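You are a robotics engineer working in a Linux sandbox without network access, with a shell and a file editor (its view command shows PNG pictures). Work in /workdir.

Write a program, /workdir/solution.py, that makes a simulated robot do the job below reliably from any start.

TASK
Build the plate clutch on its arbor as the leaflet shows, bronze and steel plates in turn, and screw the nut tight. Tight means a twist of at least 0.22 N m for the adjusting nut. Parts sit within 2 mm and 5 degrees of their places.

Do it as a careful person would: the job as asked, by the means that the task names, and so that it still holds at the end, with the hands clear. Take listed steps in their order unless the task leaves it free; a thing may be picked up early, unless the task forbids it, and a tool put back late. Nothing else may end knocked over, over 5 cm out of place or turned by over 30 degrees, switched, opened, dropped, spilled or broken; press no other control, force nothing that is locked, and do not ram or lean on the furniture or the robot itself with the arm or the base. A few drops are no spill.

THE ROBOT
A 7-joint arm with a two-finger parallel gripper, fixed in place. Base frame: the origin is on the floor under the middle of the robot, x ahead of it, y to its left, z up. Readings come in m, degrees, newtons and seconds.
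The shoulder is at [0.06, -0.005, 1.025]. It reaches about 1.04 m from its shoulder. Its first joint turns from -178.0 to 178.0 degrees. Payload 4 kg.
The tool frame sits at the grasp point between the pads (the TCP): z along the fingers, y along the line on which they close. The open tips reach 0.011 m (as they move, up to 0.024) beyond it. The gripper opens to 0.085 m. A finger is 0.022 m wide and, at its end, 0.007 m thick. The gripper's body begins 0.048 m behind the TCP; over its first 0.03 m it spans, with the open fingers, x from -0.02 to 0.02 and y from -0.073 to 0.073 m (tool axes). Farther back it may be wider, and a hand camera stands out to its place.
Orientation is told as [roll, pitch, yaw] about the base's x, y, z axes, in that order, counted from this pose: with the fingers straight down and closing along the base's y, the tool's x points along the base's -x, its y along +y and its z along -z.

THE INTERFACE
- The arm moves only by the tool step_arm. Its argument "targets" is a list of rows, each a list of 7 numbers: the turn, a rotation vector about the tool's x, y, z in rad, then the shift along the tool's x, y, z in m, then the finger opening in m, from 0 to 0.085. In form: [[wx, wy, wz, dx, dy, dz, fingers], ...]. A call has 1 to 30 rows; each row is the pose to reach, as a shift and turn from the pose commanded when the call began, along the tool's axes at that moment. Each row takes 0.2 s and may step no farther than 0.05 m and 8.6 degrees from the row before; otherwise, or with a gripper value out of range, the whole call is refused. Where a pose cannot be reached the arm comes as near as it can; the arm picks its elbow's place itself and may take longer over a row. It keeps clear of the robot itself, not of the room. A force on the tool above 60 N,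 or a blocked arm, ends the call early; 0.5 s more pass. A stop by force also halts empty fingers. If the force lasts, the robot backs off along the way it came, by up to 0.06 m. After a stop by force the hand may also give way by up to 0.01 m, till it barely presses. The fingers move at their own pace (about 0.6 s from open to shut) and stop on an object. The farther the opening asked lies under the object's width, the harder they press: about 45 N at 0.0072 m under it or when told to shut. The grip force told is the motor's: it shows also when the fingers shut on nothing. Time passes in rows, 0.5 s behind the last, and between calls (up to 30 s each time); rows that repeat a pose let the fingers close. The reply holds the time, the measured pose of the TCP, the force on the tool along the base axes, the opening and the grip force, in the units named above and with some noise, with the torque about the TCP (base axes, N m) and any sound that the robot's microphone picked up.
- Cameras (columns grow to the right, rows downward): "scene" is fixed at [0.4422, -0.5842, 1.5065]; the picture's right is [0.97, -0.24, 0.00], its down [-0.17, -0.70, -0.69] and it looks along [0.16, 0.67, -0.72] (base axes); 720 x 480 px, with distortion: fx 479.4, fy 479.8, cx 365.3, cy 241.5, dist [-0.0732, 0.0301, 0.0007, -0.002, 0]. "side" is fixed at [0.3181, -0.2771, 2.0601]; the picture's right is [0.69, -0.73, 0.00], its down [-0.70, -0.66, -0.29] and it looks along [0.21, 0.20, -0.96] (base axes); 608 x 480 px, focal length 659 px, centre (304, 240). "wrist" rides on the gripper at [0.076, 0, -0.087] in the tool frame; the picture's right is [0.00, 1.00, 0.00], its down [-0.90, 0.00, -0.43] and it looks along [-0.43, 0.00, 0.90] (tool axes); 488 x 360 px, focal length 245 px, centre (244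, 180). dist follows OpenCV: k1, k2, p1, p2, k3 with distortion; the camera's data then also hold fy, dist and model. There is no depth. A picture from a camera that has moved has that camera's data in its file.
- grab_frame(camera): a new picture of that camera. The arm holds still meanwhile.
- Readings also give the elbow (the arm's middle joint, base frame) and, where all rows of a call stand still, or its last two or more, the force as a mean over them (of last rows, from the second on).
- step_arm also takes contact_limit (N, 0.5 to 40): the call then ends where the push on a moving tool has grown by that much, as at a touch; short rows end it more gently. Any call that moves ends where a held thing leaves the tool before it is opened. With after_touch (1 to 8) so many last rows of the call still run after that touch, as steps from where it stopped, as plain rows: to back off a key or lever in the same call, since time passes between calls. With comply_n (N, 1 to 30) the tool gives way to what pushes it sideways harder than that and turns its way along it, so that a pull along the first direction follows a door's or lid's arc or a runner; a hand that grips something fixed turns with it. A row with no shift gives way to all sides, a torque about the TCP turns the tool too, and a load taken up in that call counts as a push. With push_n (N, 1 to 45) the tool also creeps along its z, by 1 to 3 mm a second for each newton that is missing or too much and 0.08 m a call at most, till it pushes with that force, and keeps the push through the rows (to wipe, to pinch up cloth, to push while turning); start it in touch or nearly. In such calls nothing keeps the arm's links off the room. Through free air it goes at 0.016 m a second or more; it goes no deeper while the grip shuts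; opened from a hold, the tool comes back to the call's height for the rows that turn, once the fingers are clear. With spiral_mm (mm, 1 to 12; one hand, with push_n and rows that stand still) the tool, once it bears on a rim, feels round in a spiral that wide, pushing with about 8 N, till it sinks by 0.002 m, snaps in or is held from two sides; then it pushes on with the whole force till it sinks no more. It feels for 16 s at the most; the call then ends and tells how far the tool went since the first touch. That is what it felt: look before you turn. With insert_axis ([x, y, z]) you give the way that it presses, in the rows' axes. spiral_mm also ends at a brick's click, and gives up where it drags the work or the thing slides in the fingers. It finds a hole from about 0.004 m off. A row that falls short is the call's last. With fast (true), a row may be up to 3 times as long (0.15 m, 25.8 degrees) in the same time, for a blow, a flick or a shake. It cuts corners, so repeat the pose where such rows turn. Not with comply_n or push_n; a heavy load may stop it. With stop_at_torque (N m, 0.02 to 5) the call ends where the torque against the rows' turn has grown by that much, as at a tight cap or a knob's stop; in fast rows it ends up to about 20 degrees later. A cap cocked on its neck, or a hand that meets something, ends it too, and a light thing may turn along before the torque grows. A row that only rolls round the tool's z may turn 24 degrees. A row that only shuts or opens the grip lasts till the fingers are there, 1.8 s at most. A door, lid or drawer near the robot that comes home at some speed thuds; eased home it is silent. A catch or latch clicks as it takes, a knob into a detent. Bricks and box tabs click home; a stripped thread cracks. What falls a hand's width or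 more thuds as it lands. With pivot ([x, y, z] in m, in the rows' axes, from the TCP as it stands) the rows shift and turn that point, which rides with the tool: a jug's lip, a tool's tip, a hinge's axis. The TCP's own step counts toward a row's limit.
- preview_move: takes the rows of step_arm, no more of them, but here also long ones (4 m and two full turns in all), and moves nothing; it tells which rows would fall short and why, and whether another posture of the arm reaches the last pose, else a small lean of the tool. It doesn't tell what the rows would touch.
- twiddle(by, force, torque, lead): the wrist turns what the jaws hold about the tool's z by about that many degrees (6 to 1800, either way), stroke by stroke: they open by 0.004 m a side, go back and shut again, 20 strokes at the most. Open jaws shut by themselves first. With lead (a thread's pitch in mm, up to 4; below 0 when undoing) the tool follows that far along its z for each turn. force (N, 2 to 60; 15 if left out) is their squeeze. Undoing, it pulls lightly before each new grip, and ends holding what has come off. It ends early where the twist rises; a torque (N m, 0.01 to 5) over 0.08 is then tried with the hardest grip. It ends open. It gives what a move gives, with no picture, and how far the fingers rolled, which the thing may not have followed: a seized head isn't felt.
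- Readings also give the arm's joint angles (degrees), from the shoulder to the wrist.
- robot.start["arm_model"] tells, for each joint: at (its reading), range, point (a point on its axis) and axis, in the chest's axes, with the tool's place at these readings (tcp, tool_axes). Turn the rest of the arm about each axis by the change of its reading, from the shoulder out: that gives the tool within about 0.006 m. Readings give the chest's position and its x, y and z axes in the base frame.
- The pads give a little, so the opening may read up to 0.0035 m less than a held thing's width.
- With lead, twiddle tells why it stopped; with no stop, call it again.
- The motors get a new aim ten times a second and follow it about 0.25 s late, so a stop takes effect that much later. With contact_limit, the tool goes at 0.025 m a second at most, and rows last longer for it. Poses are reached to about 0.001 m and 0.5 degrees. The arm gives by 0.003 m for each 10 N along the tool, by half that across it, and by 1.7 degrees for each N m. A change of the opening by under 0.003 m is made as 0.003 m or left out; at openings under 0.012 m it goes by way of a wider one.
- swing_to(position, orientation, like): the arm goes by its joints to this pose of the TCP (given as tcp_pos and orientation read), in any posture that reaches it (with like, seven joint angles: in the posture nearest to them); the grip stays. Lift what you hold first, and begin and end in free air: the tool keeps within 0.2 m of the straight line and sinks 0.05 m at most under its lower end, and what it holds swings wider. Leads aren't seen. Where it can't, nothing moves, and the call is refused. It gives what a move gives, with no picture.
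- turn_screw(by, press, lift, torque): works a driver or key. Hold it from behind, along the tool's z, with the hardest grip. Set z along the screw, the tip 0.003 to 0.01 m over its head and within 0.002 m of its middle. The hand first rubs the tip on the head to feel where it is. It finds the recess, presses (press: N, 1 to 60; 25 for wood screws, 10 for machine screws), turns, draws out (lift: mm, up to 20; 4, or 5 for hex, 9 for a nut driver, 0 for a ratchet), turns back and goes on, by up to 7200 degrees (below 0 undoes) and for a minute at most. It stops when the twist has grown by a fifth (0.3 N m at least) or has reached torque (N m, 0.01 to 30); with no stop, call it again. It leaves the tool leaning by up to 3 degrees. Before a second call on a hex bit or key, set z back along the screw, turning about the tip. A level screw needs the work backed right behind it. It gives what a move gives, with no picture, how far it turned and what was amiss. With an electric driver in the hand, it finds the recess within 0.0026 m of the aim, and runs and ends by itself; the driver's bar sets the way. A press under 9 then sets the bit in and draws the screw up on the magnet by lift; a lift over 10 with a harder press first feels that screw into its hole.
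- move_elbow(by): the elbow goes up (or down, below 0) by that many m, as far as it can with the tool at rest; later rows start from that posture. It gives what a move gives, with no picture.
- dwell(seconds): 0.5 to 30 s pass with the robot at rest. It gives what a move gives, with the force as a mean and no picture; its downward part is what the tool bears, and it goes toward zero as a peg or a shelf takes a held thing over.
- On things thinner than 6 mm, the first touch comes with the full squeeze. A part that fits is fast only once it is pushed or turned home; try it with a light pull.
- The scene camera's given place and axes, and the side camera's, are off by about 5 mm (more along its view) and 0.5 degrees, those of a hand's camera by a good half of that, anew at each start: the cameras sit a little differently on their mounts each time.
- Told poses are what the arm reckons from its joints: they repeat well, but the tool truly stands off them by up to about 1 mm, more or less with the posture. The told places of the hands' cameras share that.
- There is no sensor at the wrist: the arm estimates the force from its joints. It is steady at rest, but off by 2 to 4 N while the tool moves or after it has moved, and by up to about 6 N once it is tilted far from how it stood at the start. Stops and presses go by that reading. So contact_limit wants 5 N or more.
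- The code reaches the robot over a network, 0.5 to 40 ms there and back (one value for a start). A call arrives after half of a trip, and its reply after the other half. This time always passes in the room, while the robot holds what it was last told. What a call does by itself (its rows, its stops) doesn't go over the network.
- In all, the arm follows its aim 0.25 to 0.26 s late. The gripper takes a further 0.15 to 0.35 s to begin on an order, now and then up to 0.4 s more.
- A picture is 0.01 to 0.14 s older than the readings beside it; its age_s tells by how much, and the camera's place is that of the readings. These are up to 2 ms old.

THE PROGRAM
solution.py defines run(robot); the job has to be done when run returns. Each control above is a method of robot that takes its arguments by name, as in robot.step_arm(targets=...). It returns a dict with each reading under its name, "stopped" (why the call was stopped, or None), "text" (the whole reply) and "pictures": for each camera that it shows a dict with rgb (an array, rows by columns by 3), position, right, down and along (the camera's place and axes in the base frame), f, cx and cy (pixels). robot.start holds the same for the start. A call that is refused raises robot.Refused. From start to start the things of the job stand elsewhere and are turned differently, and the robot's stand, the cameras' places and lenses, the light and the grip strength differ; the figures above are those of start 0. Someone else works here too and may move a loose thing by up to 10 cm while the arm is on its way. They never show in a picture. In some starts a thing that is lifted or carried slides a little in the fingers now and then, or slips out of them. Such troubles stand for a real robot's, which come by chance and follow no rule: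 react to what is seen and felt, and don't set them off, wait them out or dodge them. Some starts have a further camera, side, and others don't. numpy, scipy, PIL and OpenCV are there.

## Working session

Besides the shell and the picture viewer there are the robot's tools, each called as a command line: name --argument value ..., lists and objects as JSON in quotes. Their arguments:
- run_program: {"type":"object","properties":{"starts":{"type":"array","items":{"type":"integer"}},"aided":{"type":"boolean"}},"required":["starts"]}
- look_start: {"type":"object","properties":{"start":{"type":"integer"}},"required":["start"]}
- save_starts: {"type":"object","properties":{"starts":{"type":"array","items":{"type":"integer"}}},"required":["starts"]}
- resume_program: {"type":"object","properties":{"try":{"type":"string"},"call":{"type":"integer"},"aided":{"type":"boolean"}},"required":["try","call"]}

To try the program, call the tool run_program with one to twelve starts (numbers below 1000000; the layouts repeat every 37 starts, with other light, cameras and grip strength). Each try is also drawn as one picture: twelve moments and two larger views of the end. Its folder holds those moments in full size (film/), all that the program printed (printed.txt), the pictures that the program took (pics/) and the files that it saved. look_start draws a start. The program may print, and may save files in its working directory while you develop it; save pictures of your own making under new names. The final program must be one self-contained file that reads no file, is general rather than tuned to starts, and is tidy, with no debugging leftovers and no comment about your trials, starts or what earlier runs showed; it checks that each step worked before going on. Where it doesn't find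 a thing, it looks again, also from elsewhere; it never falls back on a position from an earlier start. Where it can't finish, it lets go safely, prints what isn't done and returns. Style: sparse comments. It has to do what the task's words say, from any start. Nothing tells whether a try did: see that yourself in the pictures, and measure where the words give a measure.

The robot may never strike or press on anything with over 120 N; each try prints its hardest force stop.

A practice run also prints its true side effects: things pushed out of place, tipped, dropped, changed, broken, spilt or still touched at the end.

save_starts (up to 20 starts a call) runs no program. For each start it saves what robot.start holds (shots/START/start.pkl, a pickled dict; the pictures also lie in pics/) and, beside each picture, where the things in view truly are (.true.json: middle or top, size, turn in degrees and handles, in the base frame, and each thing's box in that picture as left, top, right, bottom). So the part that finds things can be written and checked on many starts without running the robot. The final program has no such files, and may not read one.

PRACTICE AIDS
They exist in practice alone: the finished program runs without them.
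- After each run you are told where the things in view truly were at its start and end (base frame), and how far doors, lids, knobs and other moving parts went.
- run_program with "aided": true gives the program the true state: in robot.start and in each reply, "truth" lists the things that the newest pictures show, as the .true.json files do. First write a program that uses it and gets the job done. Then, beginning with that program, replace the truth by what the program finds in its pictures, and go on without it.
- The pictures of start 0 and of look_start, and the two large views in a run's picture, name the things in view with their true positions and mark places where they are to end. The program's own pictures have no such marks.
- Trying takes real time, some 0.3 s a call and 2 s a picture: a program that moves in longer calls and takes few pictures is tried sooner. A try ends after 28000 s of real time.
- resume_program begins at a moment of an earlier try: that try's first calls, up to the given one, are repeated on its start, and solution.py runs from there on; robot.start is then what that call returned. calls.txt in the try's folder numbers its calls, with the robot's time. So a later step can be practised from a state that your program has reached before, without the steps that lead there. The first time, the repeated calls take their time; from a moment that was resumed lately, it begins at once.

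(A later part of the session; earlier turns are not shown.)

View /workdir/runs/073_start1046/film.png

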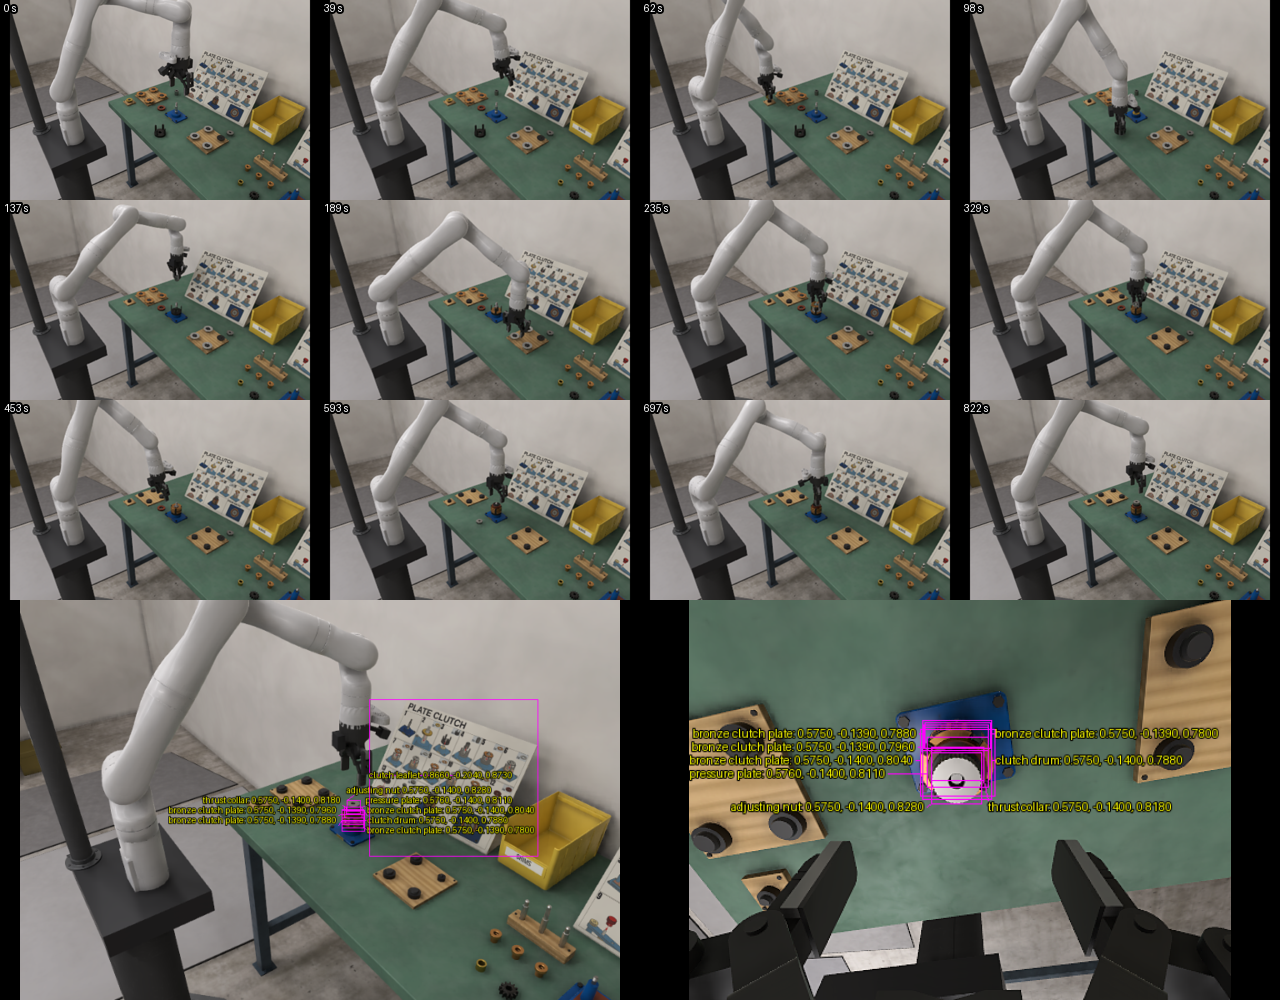

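```bash
cd /workdir && sed -n 330,760p solution.py
```

```text
        self.told = Pose(np.array(picture["position"], float), Rotation.from_matrix(axes).as_matrix())
        self.mount = mount
        self.focal = picture["f"]
        self.centre = np.array([picture["cx"], picture["cy"]]) - 0.5
        self.rgb = picture["rgb"].astype(np.float32)
        self.clear = np.zeros(self.rgb.shape[:2], np.float32)
        self.clear[3:-3, 3:-3] = 1
        for solid in hand:
            self.hide(solid)
        self.gx, self.gy, self.floor = gradients(self.rgb)
        self.edges = edge_field(self.gx, self.gy, self.floor) * self.clear[..., None]
        self.colours = colour_masks(self.rgb)

    @property
    def camera(self):
        return self.told.nudged(self.mount)

    def project(self, points, camera=None):
        local = (camera or self.camera).inverse()(points)
        return local[..., :2] / np.maximum(local[..., 2:], 0.01) * self.focal + self.centre

    def on_plane(self, uv, z):
        camera = self.camera
        rays = np.c_[(np.atleast_2d(uv) - self.centre) / self.focal, np.ones(np.size(uv) // 2)] @ camera.R.T
        return camera.p + rays * (z - camera.p[2]) / np.minimum(rays[:, 2:], -0.3)

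    def hide(self, corners):
        outline = cv2.convexHull(np.round(self.project(corners)).astype(np.int32))
        cv2.fillConvexPoly(self.clear, outline, 0)

    def trace(self, shape, pose):
        """The shape's visible edge points, their places in the picture and their normals there."""
        rows = shape.seen_from(pose.inverse()(self.camera.p))
        uv = self.project(pose(rows[:, :3]))
        along = unit(self.project(pose(rows[:, :3] + 1e-4 * rows[:, 3:6])) - uv)
        return rows, uv, along[:, ::-1] * (1, -1)

    def offsets(self, uv, normal, reach):
        """Distance along each normal to the nearest clear edge, and a weight for it."""
        steps = np.arange(-reach - 1, reach + 1.01, 0.5)
        line = uv[:, None] + steps[:, None] * normal[:, None]
        gx, gy = lookup(self.gx, line), lookup(self.gy, line)
        nx, ny = normal.T[:, :, None, None]
        across = np.linalg.norm(gx * nx + gy * ny, axis=2)
        along = np.linalg.norm(gx * ny - gy * nx, axis=2)
        left, middle, right = across[:, :-2], across[:, 1:-1], across[:, 2:]
        quality = (across ** 2 / (across ** 2 + 4 * along ** 2 + 6 * lookup(self.floor, line) ** 2 + 1e-6))[:, 1:-1]
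        merit = np.sqrt(middle) * quality * (middle >= left) * (middle > right) * np.exp(-(steps[1:-1] / reach) ** 2)
        best = np.arange(len(uv)), merit.argmax(1)
        bend = np.minimum(left[best] - 2 * middle[best] + right[best], -1e-6)
        distance = steps[1:-1][best[1]] + np.clip(0.25 * (left[best] - right[best]) / bend, -0.25, 0.25)
        return distance, quality[best] * (merit[best] > 0) * (lookup(self.clear, uv) > 0.9)

    def support(self, shape, pose):
        """How well the picture bears out the shape there, and the share of its edges in sight."""
        _, uv, normal = self.trace(shape, pose)
        distance, weight = self.offsets(uv, normal, 1.5)
        shown = lookup(self.clear, uv) > 0.9
        return (weight * np.exp(-distance ** 2 / 1.5)).sum() / max(shown.sum(), 20), shown.mean()


def refine(views, shape, pose, slack, mount_slack=None, reaches=(3, 2.5, 2, 1.5, 1.5), axes=None):
    """Fits a pose, and with mount_slack the camera's mount too, to the edges in the views.

    slack holds the likely shifts and turns, along the given axes or else the shape's own.
    """
    mount = views[0].mount
    frame = Pose(pose.p, pose.R if axes is None else axes)
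    inner = frame.inverse() @ pose
    sigma = np.r_[slack, np.zeros(6) if mount_slack is None else mount_slack]
    free = np.flatnonzero(sigma)
    x = np.r_[np.zeros(6), mount]
    for reach in reaches:
        system, wanted = [np.diag(1 / sigma[free])], [-x[free] / sigma[free]]
        for view in views:
            rows, uv, normal = view.trace(shape, frame.nudged(x) @ inner)
            distance, weight = view.offsets(uv, normal, reach)
            weight = np.sqrt(weight / (1 + (2.5 * distance / reach) ** 2)) / 0.8
            points = inner(rows[:, :3])
            moved = [view.project(frame.nudged(y)(points), view.told.nudged(y[6:])) - uv
                     for y in x + 1e-5 * np.eye(12)[free]]
            system.append(((np.array(moved) * normal).sum(2) / 1e-5 * weight).T)
            wanted.append(distance * weight)
        x[free] += np.linalg.lstsq(np.vstack(system), np.concatenate(wanted), rcond=None)[0]
        mount[:] = x[6:]
    return frame.nudged(x) @ inner


# ---------------------------------------------------------------- finding parts

FAINT, CLEAR = 0.3, 0.45
TILTS = [spin(np.r_[tilt, 0]) for count, angle in [(6, 0.2), (8, 0.45), (10, 0.72), (12, 1.0)]
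         for tilt in polygon(count, angle)]
CLOSE_UP_OFFSET = np.array([0.3 * MM, 0.0, 0.0])  # edges seen at a slant between the fingers appear too near


@dataclass(eq=False)
class Sighting:
    kind: Kind
    pose: Pose
    score: float


def best_shift(view, shape, poses, span):
    """The pose, slid sideways in the picture by up to span pixels, whose edges fit best."""
    steps = np.arange(-span, span + 0.5)
    shifts = np.stack(np.meshgrid(steps, steps), -1).reshape(-1, 1, 2)
    found = []
    for pose in poses:
        _, uv, normal = view.trace(shape, pose)
        scores = (lookup(view.edges, uv + shifts) * doubled(normal)).sum(2).mean(1)
        found.append((scores.max(), pose, shifts[scores.argmax(), 0]))
    _, pose, shift = max(found, key=lambda f: f[0])
    middle = pose(shape.rows[:, :3].mean(0))
    return pose.shifted(view.on_plane(view.project(middle) + shift, middle[2])[0] - middle)


def judge(view, part, pose):
    """From 0 to 1: how well edges and colour show this kind of part at the pose."""
    support, shown = view.support(part.shape, pose)
    face = np.c_[polygon(24, (part.width + part.bore) / 4) * (part.bore > 0, 1), np.full(24, part.face)]
    uv = view.project(pose(face))
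    clear = lookup(view.clear, uv)
    colour = (lookup(view.colours[part.colour], uv) * clear).sum() / max(clear.sum(), 6)
    return support * min(1.0, colour / 0.7) * min(1.0, shown / 0.6)


def settle(view, part, guess, span=3, yaws=None):
    """Fits a part that lies near the guess, at the same height and tilt."""
    if yaws is None:
        yaws = np.arange(0, part.period or 1, 5)
    pose = best_shift(view, part.shape, [guess @ level(0, 0, 0, yaw) for yaw in yaws], span)
    pose = refine([view], part.shape, pose, [2 * MM, 2 * MM, 0, 0, 0, 0.1 * bool(part.period)],
                  reaches=(2, 1.5, 1.5), axes=np.eye(3))
    return Sighting(part, pose, judge(view, part, pose))


def merit(seen):
    """A part is taken to lie flat unless a tilt fits clearly better."""
    return seen.score - 0.08 * (seen.pose.tilt > 0.01) - seen.pose.tilt / 500


def locate(views, part, near):
    """Fits a part at any height and tilt from two views."""
    face = np.array([0, 0, part.face])

    def fit(guess):
        fits = [settle(view, part, guess, 16, np.arange(0, part.period or 1, 10)) for view in views]
        rays = [unit(seen.pose(face) - view.camera.p) for seen, view in zip(fits, views)]
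        across = [np.eye(3) - np.outer(ray, ray) for ray in rays]
        middle = np.linalg.lstsq(sum(across), sum(a @ view.camera.p for a, view in zip(across, views)), rcond=None)[0]
        R = max(fits, key=lambda seen: seen.score).pose.R
        slack = [2 * MM] * 3 + [0.1 * (guess.tilt > 0)] * 2 + [0.15 * bool(part.period)]
        pose = refine(views, part.shape, Pose(middle - R @ face, R), slack)
        return Sighting(part, pose, np.mean([judge(view, part, pose) for view in views]))

    best = max((fit(Pose(near, R)) for R in [np.eye(3)] + TILTS), key=merit)
    return max(best, fit(Pose(best.pose(face) - face)), key=merit)


def lean_over(view, seen):
    """The sighting, or a steeply tilted one in its place that fits better."""
    yaws = seen.pose.yaw + np.array([-8, 0, 8] if seen.kind.period else [0])
    return max([seen] + [settle(view, seen.kind, Pose(seen.pose.p, R), 4, yaws) for R in TILTS[6:]], key=merit)


def fit_in_hand(view, part, tool, expected):
    """The part in the tool's frame. It may have slid across the pads and, less likely, along them or swung."""
    pinch = Pose(expected((0, 0, part.grip_height)))
    shifts = MM * np.array([(x, y, 0) for x in np.arange(-12, 12.1, 0.75) for y in (-0.6, 0, 0.6)]) @ tool.R.T

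    def rough(sink, swing):
        pose = tool @ pinch @ Pose(sink * MM * UP, turn("y", swing)) @ pinch.inverse() @ expected
        rows, _, normal = view.trace(part.shape, pose)
        scores = (lookup(view.edges, view.project(pose(rows[:, :3]) + shifts[:, None])) * doubled(normal)).sum((1, 2))
        return scores.max() / np.sqrt(len(rows)), pose.shifted(shifts[scores.argmax()])

    def fine(pose, sink, swing):
        yaws = wrap(np.arange(0, part.period or 1, 5), part.period or 1)
        pose = best_shift(view, part.shape, [pose @ level(0, 0, 0, yaw) for yaw in yaws], 0)
        pose = refine([view], part.shape, pose, [2 * MM, MM, sink, 0.003, swing, 0.08 * bool(part.period)], axes=tool.R)
        evidence = view.support(part.shape, pose)[0] * np.sqrt(len(view.trace(part.shape, pose)[0]))
        return evidence, Sighting(part, tool.inverse() @ pose, judge(view, part, pose))

    evidence, plain = fine(rough(0, 0)[1], 0.1 * MM, 0.003)
    others = [rough(sink, swing) for sink in range(-6, 9, 2) for swing in range(-28, 29, 7)]
    others.sort(key=lambda f: -f[0])
    better, other = max((fine(pose, MM, 0.05) for _, pose in others[:4]), key=lambda f: f[0])
    change = plain.pose.inverse() @ other.pose
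    seen = other if better > 1.15 * evidence and (np.linalg.norm(change.p) > 2.3 * MM or change.tilt > 4) else plain
    return Sighting(part, seen.pose.shifted(CLOSE_UP_OFFSET), seen.score)


def face_kernels(part, scale):
    """Filters that answer to the rims and to the colour of a part's top face, seen from straight above."""
    rows = part.shape.rows[part.shape.rows[:, 13] < 2]
    half = int(np.hypot(*rows[:, :2].T).max() * scale) + 2
    rims = np.zeros((2 * half + 1, 2 * half + 1, 2), np.float32)
    weight = 1 / np.bincount(rows[:, 13].astype(int))[rows[:, 13].astype(int)] / 2
    yaws = np.arange(0, 360, 15)
    for yaw in yaws:
        R = turn("z", yaw)[:2, :2]
        column, row = (np.round(rows[:, :2] @ R.T * scale).astype(int) + half).T
        np.add.at(rims, (row, column), -doubled(rows[:, 3:5] @ R.T) * weight[:, None] / len(yaws))
    radius = np.hypot(*np.mgrid[-half:half + 1, -half:half + 1]) / scale
    face = ((radius > part.bore / 2 + MM) & (radius < part.width / 2 - MM)).astype(np.float32)
    return rims, face / face.sum()


def sweep(view, wanted, centre, radius, sought, keep=5):
    """Searches a view, within radius of centre, for (kind, underside height) pairs. The sought kind may lean."""
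    eye, plane = view.camera.p, np.mean([z for _, z in wanted]) + 8 * MM
    height, width = view.clear.shape
    footprint = view.on_plane(np.array([(0, 30), (width, 30), (0, height), (width, height)]), plane)[:, :2]
    low = np.maximum.reduce([footprint.min(0), centre[:2] - radius - 0.05, eye[:2] - 0.4])
    high = np.minimum.reduce([footprint.max(0), centre[:2] + radius + 0.05, eye[:2] + 0.4])
    if (high - low).min() < 0.05:
        return []
    x, y = np.meshgrid(np.arange(low[0], high[0], MM), np.arange(low[1], high[1], MM))
    grid = np.dstack([x, y, np.full_like(x, plane)])
    uv = view.project(grid)
    clear = lookup(view.clear, uv)
    edges = edge_field(*gradients(lookup(view.rgb, uv))) * (clear[..., None] > 0.9)
    found = []
    for part, z in wanted:
        zoom = (eye[2] - plane) / (eye[2] - z - part.face)
        rims, face = face_kernels(part, zoom / MM)
        score = sum(cv2.filter2D(edges[..., k].copy(), -1, rims[..., k].copy()) for k in (0, 1))
        score *= cv2.filter2D(lookup(view.colours[part.colour], uv) * clear, -1, face)
        peaks = np.argwhere((score == cv2.dilate(score, np.ones((13, 13)))) & (score > 0.1))
        for row, column in sorted(peaks, key=lambda peak: -score[tuple(peak)])[:keep]:
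            spot = eye[:2] + (grid[row, column, :2] - eye[:2]) / zoom
            if np.linalg.norm(spot - centre[:2]) < radius:
                seen = settle(view, part, level(*spot, z), 2)
                doubtful = part is sought and part.height < part.width / 2 and seen.score < CLEAR
                found.append(lean_over(view, seen) if doubtful else seen)
    return found


def grey_lumps(views, cells, posts):
    """The middles of the grey things of a part's size that stand on the cells, leaving out the known posts."""
    shown, grey = 0.0, 0.0
    for view in views:
        uv = view.project(cells + 16 * MM * UP)
        shown += lookup(view.clear, uv)
        grey += lookup(view.clear * np.maximum(view.colours["metal"], view.colours["dark"]), uv)
    mask = grey > 0.6 * np.maximum(shown, 0.5)
    for post in posts:
        mask &= apart(cells, post) > post[2] + 2 * MM
    labels, _ = ndimage.label(ndimage.binary_opening(mask))
    return [cells[labels == k].mean(0) for k, size in enumerate(np.bincount(labels.ravel())) if 12 < size < 400]


def fit_lump(views, lump, kinds, heights):
    """What each view that shows the lump makes of it, for each of these kinds and heights."""
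    return [settle(view, part, level(*lump[:2], z), 12, np.arange(0, part.period, 10))
            for view in views if lookup(view.clear, view.project(lump[None]))[0] > 0.9
            for part in kinds for z in heights]


def spot_arbor(view, table):
    """The blue patch that looks most like the arbor's foot, with its score."""
    blue = cv2.morphologyEx(view.colours["blue"] * view.clear, cv2.MORPH_CLOSE, np.ones((5, 5)))
    outlines, _ = cv2.findContours(blue.astype(np.uint8), cv2.RETR_EXTERNAL, cv2.CHAIN_APPROX_NONE)
    found = [(0.0, None)]
    for outline in outlines:
        patch = view.on_plane(outline[:, 0], table + 7 * MM)[:, :2] / MM
        middle, size, angle = cv2.minAreaRect(patch.astype(np.float32))
        if not (55 < min(size) < 110 and 75 < max(size) < 135):
            continue
        yaws = wrap(angle, 90) + np.add.outer([0, 90], [-6, -3, 0, 3, 6]).ravel()
        pose = best_shift(view, ARBOR, [level(*np.multiply(middle, MM), table, wrap(y, 180)) for y in yaws], 12)
        pose = refine([view], ARBOR, pose, [5 * MM, 5 * MM, 5 * MM, 0, 0, 0.05])
        support, shown = view.support(ARBOR, pose)
        found.append((support * shown, pose))
    return max(found, key=lambda f: f[0])


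def calibrate(views, guess):
    """Finds the camera's mount and the arbor from views that are turned about the arbor."""
    fits = [refine([view], ARBOR, best_shift(view, ARBOR, [guess], 24), [5 * MM, 5 * MM, 3 * MM, 0, 0, 0.02])
            for view in views]
    system = np.vstack([np.c_[-view.told.R, np.eye(3)[:, :2]] for view in views])
    wanted = np.concatenate([fit.p - (0, 0, guess.p[2]) for fit in fits])
    solution = np.linalg.lstsq(system, wanted, rcond=None)[0]
    views[0].mount[:3] += solution[:3]
    return refine(views, ARBOR, Pose(np.r_[solution[3:], guess.p[2]], guess.R), [2 * MM, 2 * MM, 1e-5, 0, 0, 0.02],
                  [4 * MM] * 3 + [0.008] * 3, reaches=(4, 3, 3, 2, 2, 1.5, 1.5, 1.5))


def agree(views, sightings):
    """Scores each sighting by all the views that show its place, and keeps the best on each spot."""
    scored, kept = [], []
    for seen in sorted(sightings, key=lambda s: -s.score):
        if seen.score > FAINT and not any(overlap(seen, other) and other.score > seen.score for other in scored):
            showing = [view for view in views if view.support(seen.kind.shape, seen.pose)[1] > 0.85]
            scores = sorted(settle(view, seen.kind, seen.pose, 3, [0]).score for view in showing)
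            scored.append(Sighting(seen.kind, seen.pose, np.mean(scores[-2:] + [seen.score])))
    for seen in sorted(scored, key=lambda s: -s.score):
        if seen.score > FAINT and not any(overlap(seen, other) for other in kept):
            kept.append(seen)
    return kept


def overlap(a, b):
    return apart(a.pose.p, b.pose.p) < 0.4 * (a.kind.width + b.kind.width)


# ---------------------------------------------------------------- room for the hand

SHOULDER = np.array([0.06, -0.005, 1.025])
UPPER_ARM, FOREARM, WRIST_BEHIND_TCP = 0.4208, 0.3144, 0.3095
WRIST_NEAREST, WRIST_REACH = 0.32, 0.722
MOST_WRIST_BEND = 106
MOST_HEADING = 125
RIGHTING_LEAN = 48  # of the hand that takes a part which is to get a quarter turn
BOARD_TOP = 10 * MM
CARRY_HEIGHT = 100 * MM
CELL = 3 * MM
LEVELS = MM * np.array([0, 5, 10, 16, 25, 40, 60, 80, 100, 125, 150, 180, 220])


def hand_axes(heading, lean=0.0):
    """At heading 0 the camera is on the far side; a lean above 0 points the fingers toward the camera's side."""
    return turn("z", heading) @ HAND_DOWN @ turn("y", lean)


def heading_of(R):
    return Pose(np.zeros(3), R @ HAND_DOWN).yaw


def bearing(point):
    return np.degrees(np.arctan2(point[1] - SHOULDER[1], point[0] - SHOULDER[0]))


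def to_wrist(tool):
    return tool.p - WRIST_BEHIND_TCP * tool.R[:, 2] - SHOULDER


def stretch(tool):
    return np.linalg.norm(to_wrist(tool))


def wrist_bend(tool):
    """The angle between forearm and hand, with the elbow up."""
    length, along = stretch(tool), unit(to_wrist(tool))
    dip = np.arccos(min(1.0, (length ** 2 + FOREARM ** 2 - UPPER_ARM ** 2) / (2 * length * FOREARM)))
    forearm = np.cos(dip) * along + np.sin(dip) * unit(along[2] * along - UP)
    return np.degrees(np.arccos(np.clip(forearm @ tool.R[:, 2], -1, 1)))


def in_reach(tool, lift):
    above = tool.raised(lift)
    return WRIST_NEAREST < stretch(tool) and stretch(above) < WRIST_REACH and wrist_bend(above) < MOST_WRIST_BEND


def lowest_tip(tool, opening):
    return tool(hand_solids(opening)[0])[:, 2].min()


class Terrain:
    """How high things may stand on the table: the space in front of any green pixel is empty."""

    def __init__(self, views, centre):
        self.corner = centre - (0.42, 0.57, 0)
        x, y = np.mgrid[0:0.9:CELL, 0:1.14:CELL]
        self.cells = self.corner + np.dstack([x, y, 0 * x])
        self.height = np.full(x.shape, 0.3)
        greens = [cv2.morphologyEx(view.colours["green"] * view.clear, cv2.MORPH_OPEN, np.ones((3, 3)))
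                  for view in views]
        for height in LEVELS[::-1]:
            for view, green in zip(views, greens):
                self.height[lookup(green, view.project(self.cells + height * UP)) > 0.9] = height
        self.bare = self.height == 0
        self.height[np.cumsum(self.bare, axis=0) == 0] = 0
        self.height = np.minimum(self.height, np.maximum(ndimage.grey_opening(self.height, 7), 0.04))
        self.gaps = None

    def flatten(self, point, radius, height):
        near = apart(self.cells, point) < radius
        self.height[near] = np.minimum(self.height[near], height)
        self.gaps = None

    def leave_out(self, seen):
        self.flatten(seen.pose.p, seen.kind.width / 2 + 0.03, BOARD_TOP)
        self.flatten(seen.pose.p, seen.kind.width / 2 + 3 * MM, 0.0)

    def surrounds(self, seen):
        """Whether the part stands in the open, unlike a print on the leaflet."""
        ring = abs(apart(self.cells, seen.pose.p) - seen.kind.width / 2 - 8 * MM) < CELL
        return ring.any() and (self.height[ring] <= BOARD_TOP).mean() > 0.3

    def crowding(self, points, margins, posts):
        """0 where all points keep their margins, 1 where one touches. Posts are rows of x, y, radius, top."""
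        if self.gaps is None:
            distance = ndimage.distance_transform_edt
            self.gaps = CELL * np.array([distance(self.height <= h) - distance(self.height > h) for h in LEVELS])
        z = points[:, 2] - margins + margins.min()
        layer = np.maximum(np.searchsorted(LEVELS, z - self.corner[2], "right") - 1, 0)
        index = np.c_[layer, (points - self.corner)[:, :2] / CELL]
        gap = ndimage.map_coordinates(self.gaps, index.T, order=1, mode="nearest")
        beside = np.where(z[:, None] > posts[:, 3], 1.0, apart(points[:, None], posts) - posts[:, 2])
        return max(0.0, (1 - np.minimum(gap, beside.min(1)) / margins).max())

    def free_spots(self, near, posts):
        """Roomy places on the bare table, each with its merit."""
        room = CELL * ndimage.distance_transform_edt(self.bare)
        for post in posts:
            room = np.minimum(room, apart(self.cells, post) - post[2])
        merit = np.minimum(room, 0.065) - 0.05 * apart(self.cells, near) - (apart(self.cells, SHOULDER) > 0.68)
        cells, merit = self.cells[::8, ::8].reshape(-1, 3), merit[::8, ::8].ravel()
        return [(cells[k], merit[k]) for k in np.argsort(-merit)[:60]]


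def hand_points(opening):
    """Points all over the hand, and the margin that each should keep."""
    points = []
    for solid in hand_solids(opening) + HOUSINGS:
        a, b = np.triu_indices(len(solid), 1)
        points += [solid] + [solid[a] + share * (solid[b] - solid[a]) for share in (0.2, 0.4, 0.6, 0.8)]
    points = np.vstack(points)
    return points, np.clip(3 * MM + 0.15 * (tip_reach(opening) - points[:, 2]), 3 * MM, 15 * MM)


def grasp_pose(seen, support, heading, lean):
    """The pads take the part by its sides, just off what it rests on; for a thin part they brush that."""
    R = hand_axes(heading, lean)
    _, across, along = seen.pose.R[:, 2] @ R
    R = R @ turn("x", -np.degrees(np.arctan(across / along)))
    middle, slope = seen.pose((0, 0, seen.kind.grip_height)), R[2, 0]
    thin = middle[2] - support < 3 * MM
```

```bash
cd /workdir && sed -n 760,1130p solution.py
```

```text
    thin = middle[2] - support < 3 * MM
    contact = middle + R[:, 0] * MM * (min(9, 45 * slope) if thin else 10 * slope)
    room = contact[2] - 11.5 * MM * slope - support + MM * (1.5 if thin else -1.2)
    return Pose(contact + R[:, 2] * (min(4.5 * MM, room / -R[2, 2]) - tip_reach(seen.kind.width)), R)


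def wrong_way(part, heading):
    """Whether a grip at this heading, counted from the part's own, would stand a fallen drum on its prongs."""
    return part in DRUMS_ON_EDGE and abs(wrap(heading, 360)) > 90


def best_lean(part, heading=0.0):
    return RIGHTING_LEAN if part in RIGHTS_TO and not wrong_way(part, heading) else 0


def plan_grasp(seen, support, terrain, posts, avoid):
    """The tool's pose and opening with the least lean and crowding, shunning the headings in avoid."""
    part = seen.kind
    options = []
    for heading in wrap(seen.pose.yaw + np.arange(0, 360, part.grip_step), 360):
        turned = heading - seen.pose.yaw
        for lean in range(0, 58, 3):
            tool = grasp_pose(seen, support, heading, lean)
            if abs(heading) < MOST_HEADING and in_reach(tool, terrain.corner[2] + CARRY_HEIGHT - support):
                effort = abs(lean - best_lean(part, turned)) / 8 + abs(heading) / 150 + 2 * (lean > part.most_lean)
                effort += 0.4 * (abs(wrap(turned, part.period or 1)) > 1) + 2 * wrong_way(part, turned)
                effort += 6 * abs(tool.R[2, 1])
                effort += 3 * sum(abs(wrap(heading - bad, 180)) < 20 for bad in avoid)
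                options.append((effort, tool))
    if not options:
        raise Trouble(f"the {part.name} is out of reach")
    shut = hand_points(part.width + 3 * MM)
    hands = [(part.width + play, hand_points(part.width + play), risk) for play, risk in [(16 * MM, 0), (9 * MM, 0.6)]]
    best = (np.inf, None, None)
    for effort, tool in sorted(options, key=lambda option: option[0]):
        if effort > best[0]:
            break
        for opening, opened, risk in hands:
            crowding = max(terrain.crowding(tool(points), margins, posts) for points, margins in (shut, opened))
            best = min(best, (effort + risk + 3 * crowding * (1 + crowding), tool, opening), key=lambda b: b[0])
    return best[1:]


def plan_rest(hold, terrain, posts, near):
    """A place on the table where the held part can be set down as it is held and taken again at the best lean."""
    part = hold.kind
    points, margins = hand_points(part.width + 12 * MM)
    options = []
    for spot, merit in terrain.free_spots(near, posts):
        for heading in (0, 45, -45, 90, -90):
            place = level(*spot, heading - heading_of(hold.pose.R.T))
            again = place.yaw if part in DRUMS_ON_EDGE else heading
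            cost = abs(heading) / 300 - 60 * merit + 9 * (abs(again) > MOST_HEADING)
            for tool in (place @ hold.pose.inverse(),
                         grasp_pose(Sighting(part, place, 1.0), spot[2], again, best_lean(part))):
                cost += 9 * (not in_reach(tool, CARRY_HEIGHT)) + 3 * terrain.crowding(tool(points), margins, posts)
            options.append((cost, place))
    return min(options, key=lambda option: option[0])[1]


def swung_flat(hold):
    """A part that sits steeply in the fingers, as it will sit once the table has swung it round between the pads."""
    lean = np.degrees(np.arctan2(hold.pose.R[0, 2], -hold.pose.R[2, 2]))
    pinch = Pose(hold.pose((0, 0, hold.kind.grip_height)))
    swing = Pose(pinch.p, turn("y", lean - np.clip(lean, -25, RIGHTING_LEAN)))
    return Sighting(hold.kind, swing @ pinch.inverse() @ hold.pose, hold.score)


def righted(hold):
    """The part in the fingers, described as what it becomes when the hand leans back by a quarter turn."""
    part = RIGHTS_TO[hold.kind]
    R = hand_axes(0, hold.pose.tilt - 90).T @ turn("z", 30 if part is HUB else 0)
    return Sighting(part, Pose(hold.pose((0, 0, hold.kind.grip_height)) - R[:, 2] * part.grip_height, R), hold.score)

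# ---------------------------------------------------------------- the arm

CAMERA_ON_HAND = np.array([0.076, 0.0, -0.087])
WIDE_OPEN = 0.085
MOST_ROLL = 168
HOME = Pose(np.array([0.54, 0.0, 1.05]), hand_axes(0))


class Arm:
    def __init__(self, robot):
        self.robot = robot
        self.mount = np.zeros(6)
        self.fingers = WIDE_OPEN
        self.take(robot.start)

    def take(self, reply):
        """Adopts a reply after which the commanded pose is the measured one."""
        self.reply = reply
        self.goal = self.tool
        return reply

    @property
    def tool(self):
        R = turn("xyz", self.reply["orientation"]) @ np.diag([-1.0, 1.0, -1.0])
        return Pose(np.array(self.reply["tcp_pos"], float), R)

    @property
    def force(self):
        return np.array(self.reply["ft_force"], float)

    @property
    def roll(self):
        return self.reply["joint angles"][-1]

    @property
    def contorted(self):
        _, _, upper_arm, _, forearm, wrist, _ = self.reply["joint angles"]
        return abs(upper_arm) > 60 or abs(forearm) > 90 or wrist < 0

    def unfold(self):
        """Swings home, into the posture with the elbow up and the wrist's joints in the middle of their range."""
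        try:
            self.take(self.robot.swing_to(position=HOME.p.tolist(), orientation=[0, 0, 180],
                                          like=[0, 30, 0, 80, 0, 70, 0]))
        except self.robot.Refused:
            self.move(self.goal.raised(max(0.0, HOME.p[2] - self.goal.p[2])))
        self.move(HOME, WIDE_OPEN)

    def path_to(self, target, step):
        """Even steps from the commanded pose that turn the wrist the way its joint allows."""
        first, last = self.roll + wrap(heading_of(self.goal.R) - self.roll, 360), heading_of(target.R)
        if abs(wrap(last - first, 360)) < 20:
            last = first + wrap(last - first, 360)
        leaning = turn("z", -first) @ self.goal.R
        bend = rotation_vector(leaning.T @ turn("z", -last) @ target.R)
        angle = abs(last - first) + np.degrees(np.linalg.norm(bend))
        count = int(max(np.linalg.norm(target.p - self.goal.p) / step, angle / 8)) + 1
        return [Pose(self.goal.p + s * (target.p - self.goal.p),
                     turn("z", first + s * (last - first)) @ leaning @ spin(s * bend))
                for s in np.arange(1, count + 1) / count]

    def follow(self, poses, **options):
        """Runs through the poses. Returns why it ended early, or None."""
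        while poses:
            count = next((k for k, pose in enumerate(poses[:30])
                          if np.linalg.norm(rotation_vector(self.goal.R.T @ pose.R)) > 2.6), 30)
            now, poses = poses[:count], poses[count:]
            steps = [self.goal.inverse() @ pose for pose in now]
            rows = [[*map(float, rotation_vector(s.R)), *map(float, s.p), float(self.fingers)] for s in steps]
            self.reply = self.robot.step_arm(targets=rows, **options)
            self.goal = now[-1]
            if self.reply["stopped"] or "out of reach" in self.reply["text"]:
                return self.take(self.reply)["stopped"] or "the arm fell short"
        return None

    def move(self, target, fingers=None, step=0.04, **options):
        if fingers is not None:
            self.fingers = min(fingers, WIDE_OPEN)
        return self.follow(self.path_to(target, step), **options)

    def reach(self, target, fingers=None, **options):
        """A move that ends in free air, where the tool has to arrive."""
        for _ in range(2):
            stop = self.move(target, fingers, **options)
            miss = target.inverse() @ self.tool
            if stop or (np.linalg.norm(miss.p) < 4 * MM and np.linalg.norm(rotation_vector(miss.R)) < 0.04):
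                return stop
            self.take(self.reply)
        return "the arm fell short"

    def grip(self, fingers):
        return self.move(self.goal, fingers)

    def trimmed(self, target):
        """The aim that takes away most of what the joints have left over."""
        twist = rotation_vector(target.R @ self.tool.R.T)
        return Pose(self.goal.p + 0.7 * (target.p - self.tool.p), spin(0.6 * twist) @ self.goal.R)

    def align(self, target, tries=2):
        stop = self.move(target, step=0.02)
        for _ in range(tries):
            miss = target.inverse() @ self.tool
            if stop or (abs(miss.p).max() < 0.4 * MM and np.linalg.norm(rotation_vector(miss.R)) < 0.009):
                break
            stop = self.move(self.trimmed(target))
        return stop

    def feel_down(self, depth, limit=9):
        """Goes straight down till something is felt. Returns why it stopped, or None."""
        return self.move(self.goal.raised(-depth), step=4 * MM, contact_limit=limit)

    def sink(self, target):
        """Feels down to the target in ever shorter legs, each of which steers back onto its upright line."""
        for height in MM * np.array([45, 33, 20, 10, 6, 3, 1.2, 0]):
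            aim = self.trimmed(target)
            aim.p[2] = target.p[2] + height
            if aim.p[2] < self.goal.p[2]:
                stop = self.move(aim, step=4 * MM, contact_limit=9)
                if stop:
                    return stop
        return None

    def feel_around(self):
        """Lets the held part search for the hole below it."""
        down = self.goal.R.T @ -UP
        self.take(self.robot.step_arm(targets=[[0, 0, 0, 0, 0, 0, self.fingers]] * 3, push_n=10, spiral_mm=3,
                                      insert_axis=down.tolist()))

    def holds(self, part):
        return abs(self.reply["opening"] - part.width) < 4.5 * MM

    def look(self):
        picture = self.robot.grab_frame(camera="wrist")["pictures"]["wrist"]
        return View(picture, self.mount, [self.tool(solid) for solid in hand_solids(self.reply["opening"])])

    def look_at(self, point, height=0.3):
        """A picture of the point from that far above it, with the hand leaning as its reach requires."""
        for lean in range(12, 60, 3):
            R = hand_axes(0.7 * bearing(point), lean)
            sight = R @ turn("y", -16) @ UP
            tool = Pose(point + sight * height / sight[2] - R @ CAMERA_ON_HAND, R)
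            if stretch(tool) < WRIST_REACH - 0.01:
                break
        self.reach(tool, WIDE_OPEN)
        return self.look()


# ---------------------------------------------------------------- the job

USUAL_TABLE = 0.74
PEG_SEAT = 19 * MM
PEG_TOP = 25 * MM
PRONG_TOP = 71 * MM
STUD_TOP = 90 * MM
THREAD_START = 88 * MM
PITCH = 1.5
TURNING_TORQUE = 0.38
SURE_TORQUE = 0.24
PRESS = 40
PRESS_OPENING = 0.02
MOST_LEAD = 0.035  # of the aim over the hand; much more counts as a blocked arm
STROKE_STEP = 4
ON_PEGS = (WASHER, BRONZE, STEEL, COLLAR)
INSIDE_PRONGS = (HUB, STEEL, PRESSURE)
MOST_OFF_CENTRE = {HUB: 3 * MM, STEEL: 4.5 * MM, PRESSURE: 5.5 * MM, NUT: 1.5 * MM}
STACK = [(WASHER, 22), (DRUM, 26), (HUB, 38), (BRONZE, 38), (STEEL, 42), (BRONZE, 46), (STEEL, 50), (BRONZE, 54),
         (STEEL, 58), (BRONZE, 62), (PRESSURE, 66), (COLLAR, 77), (NUT, 81)]


class Job:
    def __init__(self, robot):
        self.robot = robot
        self.arm = Arm(robot)
        self.table = USUAL_TABLE
        self.arbor = self.terrain = None
        self.parts, self.pegs = [], []
        self.done = 0
        self.torque_reached = False

    def find_arbor(self):
        for x, y in [(0.63, 0.03), (0.63, 0.25), (0.63, -0.2), (0.5, 0.0), (0.75, 0.0)]:
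            score, guess = spot_arbor(self.arm.look_at(np.array([x, y, USUAL_TABLE]), 0.38), USUAL_TABLE)
            if score > 0.35 and self.measure_arbor(guess):
                return
        raise Trouble("the arbor was not found")

    def measure_arbor(self, guess):
        """Calibrates the camera on the arbor and feels for the height of its stud."""
        arm = self.arm
        score, guess = spot_arbor(arm.look_at(guess.p, 0.28), USUAL_TABLE)
        if score < 0.35:
            return False
        views = []
        for height, heading in [(0.18, 0), (0.125, 90), (0.125, -90), (0.12, 0)]:
            arm.move(Pose(guess.raised(height).p, hand_axes(heading)))
            views.append(arm.look())
        arbor = calibrate(views, guess)
        arm.move(Pose(arbor.raised(0.15).p, hand_axes(0)))
        arm.grip(0.0)
        felt = arm.feel_down(0.07, 7)
        self.table = arm.tool.p[2] - tip_reach(0.0) - STUD_TOP
        arm.move(arm.goal.raised(0.05))
        self.arbor = calibrate(views, level(*arbor.p[:2], self.table, arbor.yaw))
        if felt and min(view.support(ARBOR, self.arbor)[0] for view in views) > 0.35:
            return True
        arm.mount[:] = 0
        return False

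    def survey(self, sought=None, shift=0.0):
        """Maps the table and lists the parts. Returns even faint sightings of the sought part, however it lies."""
        spots = [(-0.08, 0), (-0.08, -0.27), (0.1, -0.27), (0.1, 0), (0.1, 0.25), (-0.08, 0.25)]
        views = [self.arm.look_at(self.arbor.p + (x - shift, y * (1 + 3 * shift) + shift, 0)) for x, y in spots]
        wanted = [(part, self.table + PEG_SEAT * (part in ON_PEGS)) for part in dict(STACK) if part is not sought]
        wanted += [(sought, self.table + height) for height in (0.0, BOARD_TOP, PEG_SEAT, PEG_TOP) if sought]
        radius = 0.47 + 2 * shift
        found = [seen for view in views for seen in sweep(view, wanted, self.arbor.p, radius, sought)]
        found = agree(views, [seen for seen in found if not self.bare_peg(seen)])
        found = [seen for seen in found if apart(seen.pose.p, self.arbor.p) > 0.02]
        self.note_pegs(found)
        self.terrain = Terrain(views, self.arbor.p)
        for point in [peg.pose.p for peg in self.pegs] + [self.arbor.p]:
            self.terrain.flatten(point, 0.075, BOARD_TOP)
        found = [seen for seen in found if self.terrain.surrounds(seen)]
        self.parts = [seen for seen in found if seen.score > CLEAR]
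        for seen in self.parts:
            self.terrain.leave_out(seen)
        found = [seen for seen in found if seen.kind is sought]
        fallen = [part for part, right in RIGHTS_TO.items() if right is sought]
        for lump in grey_lumps(views, self.terrain.cells, self.posts(0.6)) if fallen else []:
            if apart(lump, self.arbor.p) < radius:
                fits = agree(views, fit_lump(views, lump, fallen, (self.table, self.table + BOARD_TOP)))
                found += [seen for seen in fits[:1] if self.terrain.surrounds(seen) and not self.bare_peg(seen)]
        return found

    def note_pegs(self, sightings):
        """Adds the pegs that are not known yet, from the parts seen level at a peg's height."""
        for part in ON_PEGS:
            missing = sum(kind is part for kind, _ in STACK) - sum(peg.kind is part for peg in self.pegs)
            self.pegs += [seen for seen in self.clearest(sightings, part)
                          if seen.score > 0.5 and seen.pose.tilt < 1 and not self.on_peg(seen)
                          and abs(seen.pose.p[2] - self.table - PEG_SEAT) < MM][:missing]

    def on_peg(self, seen):
        return any(np.linalg.norm(peg.pose.p - seen.pose.p) < 5 * MM for peg in self.pegs)

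    def bare_peg(self, seen):
        """Whether a small grey sighting is only the shoulder of another part's peg."""
        return (seen.kind.colour in ("dark", "metal") and seen.kind.width < 0.04
                and any(peg.kind is not seen.kind and apart(peg.pose.p, seen.pose.p) < 18 * MM for peg in self.pegs))

    def clearest(self, sightings, part):
        """As many sightings of this kind as are still needed."""
        needed = sum(kind is part for kind, _ in STACK[self.done:])
        return sorted((seen for seen in sightings if seen.kind is part), key=lambda seen: -seen.score)[:needed]

    def choose(self, part):
        seen = min(self.clearest(self.parts, part), key=lambda seen: apart(seen.pose.p, SHOULDER), default=None)
        if seen and part in ON_PEGS and not self.on_peg(seen):
            return self.examine(part, seen.pose.p)
        return seen

    def examine(self, part, near):
        """Measures a part whose height is not known."""
        above = np.array([min(near[0], self.arbor.p[0] + 0.1), near[1], max(near[2], self.table)])
        seen = locate([self.arm.look_at(above + (0, side, 0), 0.24) for side in (-0.07, 0.07)], part, near)
        height = max(0.0, seen.pose.p[2] - self.table)
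        rest = min((0.0, BOARD_TOP, PEG_SEAT), key=lambda rest: abs(rest - height))
        if abs(rest - height) < 3 * MM and seen.pose.tilt < 5:
            seen.pose = level(*seen.pose.p[:2], self.table + rest, seen.pose.yaw)
        return seen if seen.score > FAINT and not self.bare_peg(seen) else None

    def search(self, part, near, misses):
        """Looks all over the table, and prefers what is clear, near, and not where a pick has failed."""
        def doubt(seen):
            failures = sum(apart(seen.pose.p, miss) < 0.025 for miss in misses)
            return apart(seen.pose.p, near) / 2 + failures / 10 - seen.score

        for shift, least in [(0.0, CLEAR), (0.06, CLEAR), (0.12, FAINT)]:
            for rough in sorted(self.survey(part, shift), key=doubt)[:4]:
                seen = self.examine(rough.kind, rough.pose.p)
                if seen and max(seen.score, rough.score) > least:
                    self.terrain.leave_out(seen)
                    return seen
        raise Trouble(f"the {part.name} was not found")

    # ------------------------------------------------------------ handling

    def has(self, part):
        return part in dict(STACK[:self.done])

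    def posts(self, least=CLEAR):
        """Everything known to stand on the table, as upright cylinders."""
        posts = [(*seen.pose.p[:2], seen.kind.width / 2 + MM, seen.pose.p[2] + seen.kind.height)
                 for seen in self.parts if seen.score > least]
        posts += [(*peg.pose.p[:2], 11 * MM, self.table + PEG_TOP) for peg in self.pegs]
        posts += [(*self.arbor.p[:2], 8 * MM, self.table + STUD_TOP),
                  (*self.arbor.p[:2], 29 * MM, self.table + STACK[self.done][1] * MM)]
```

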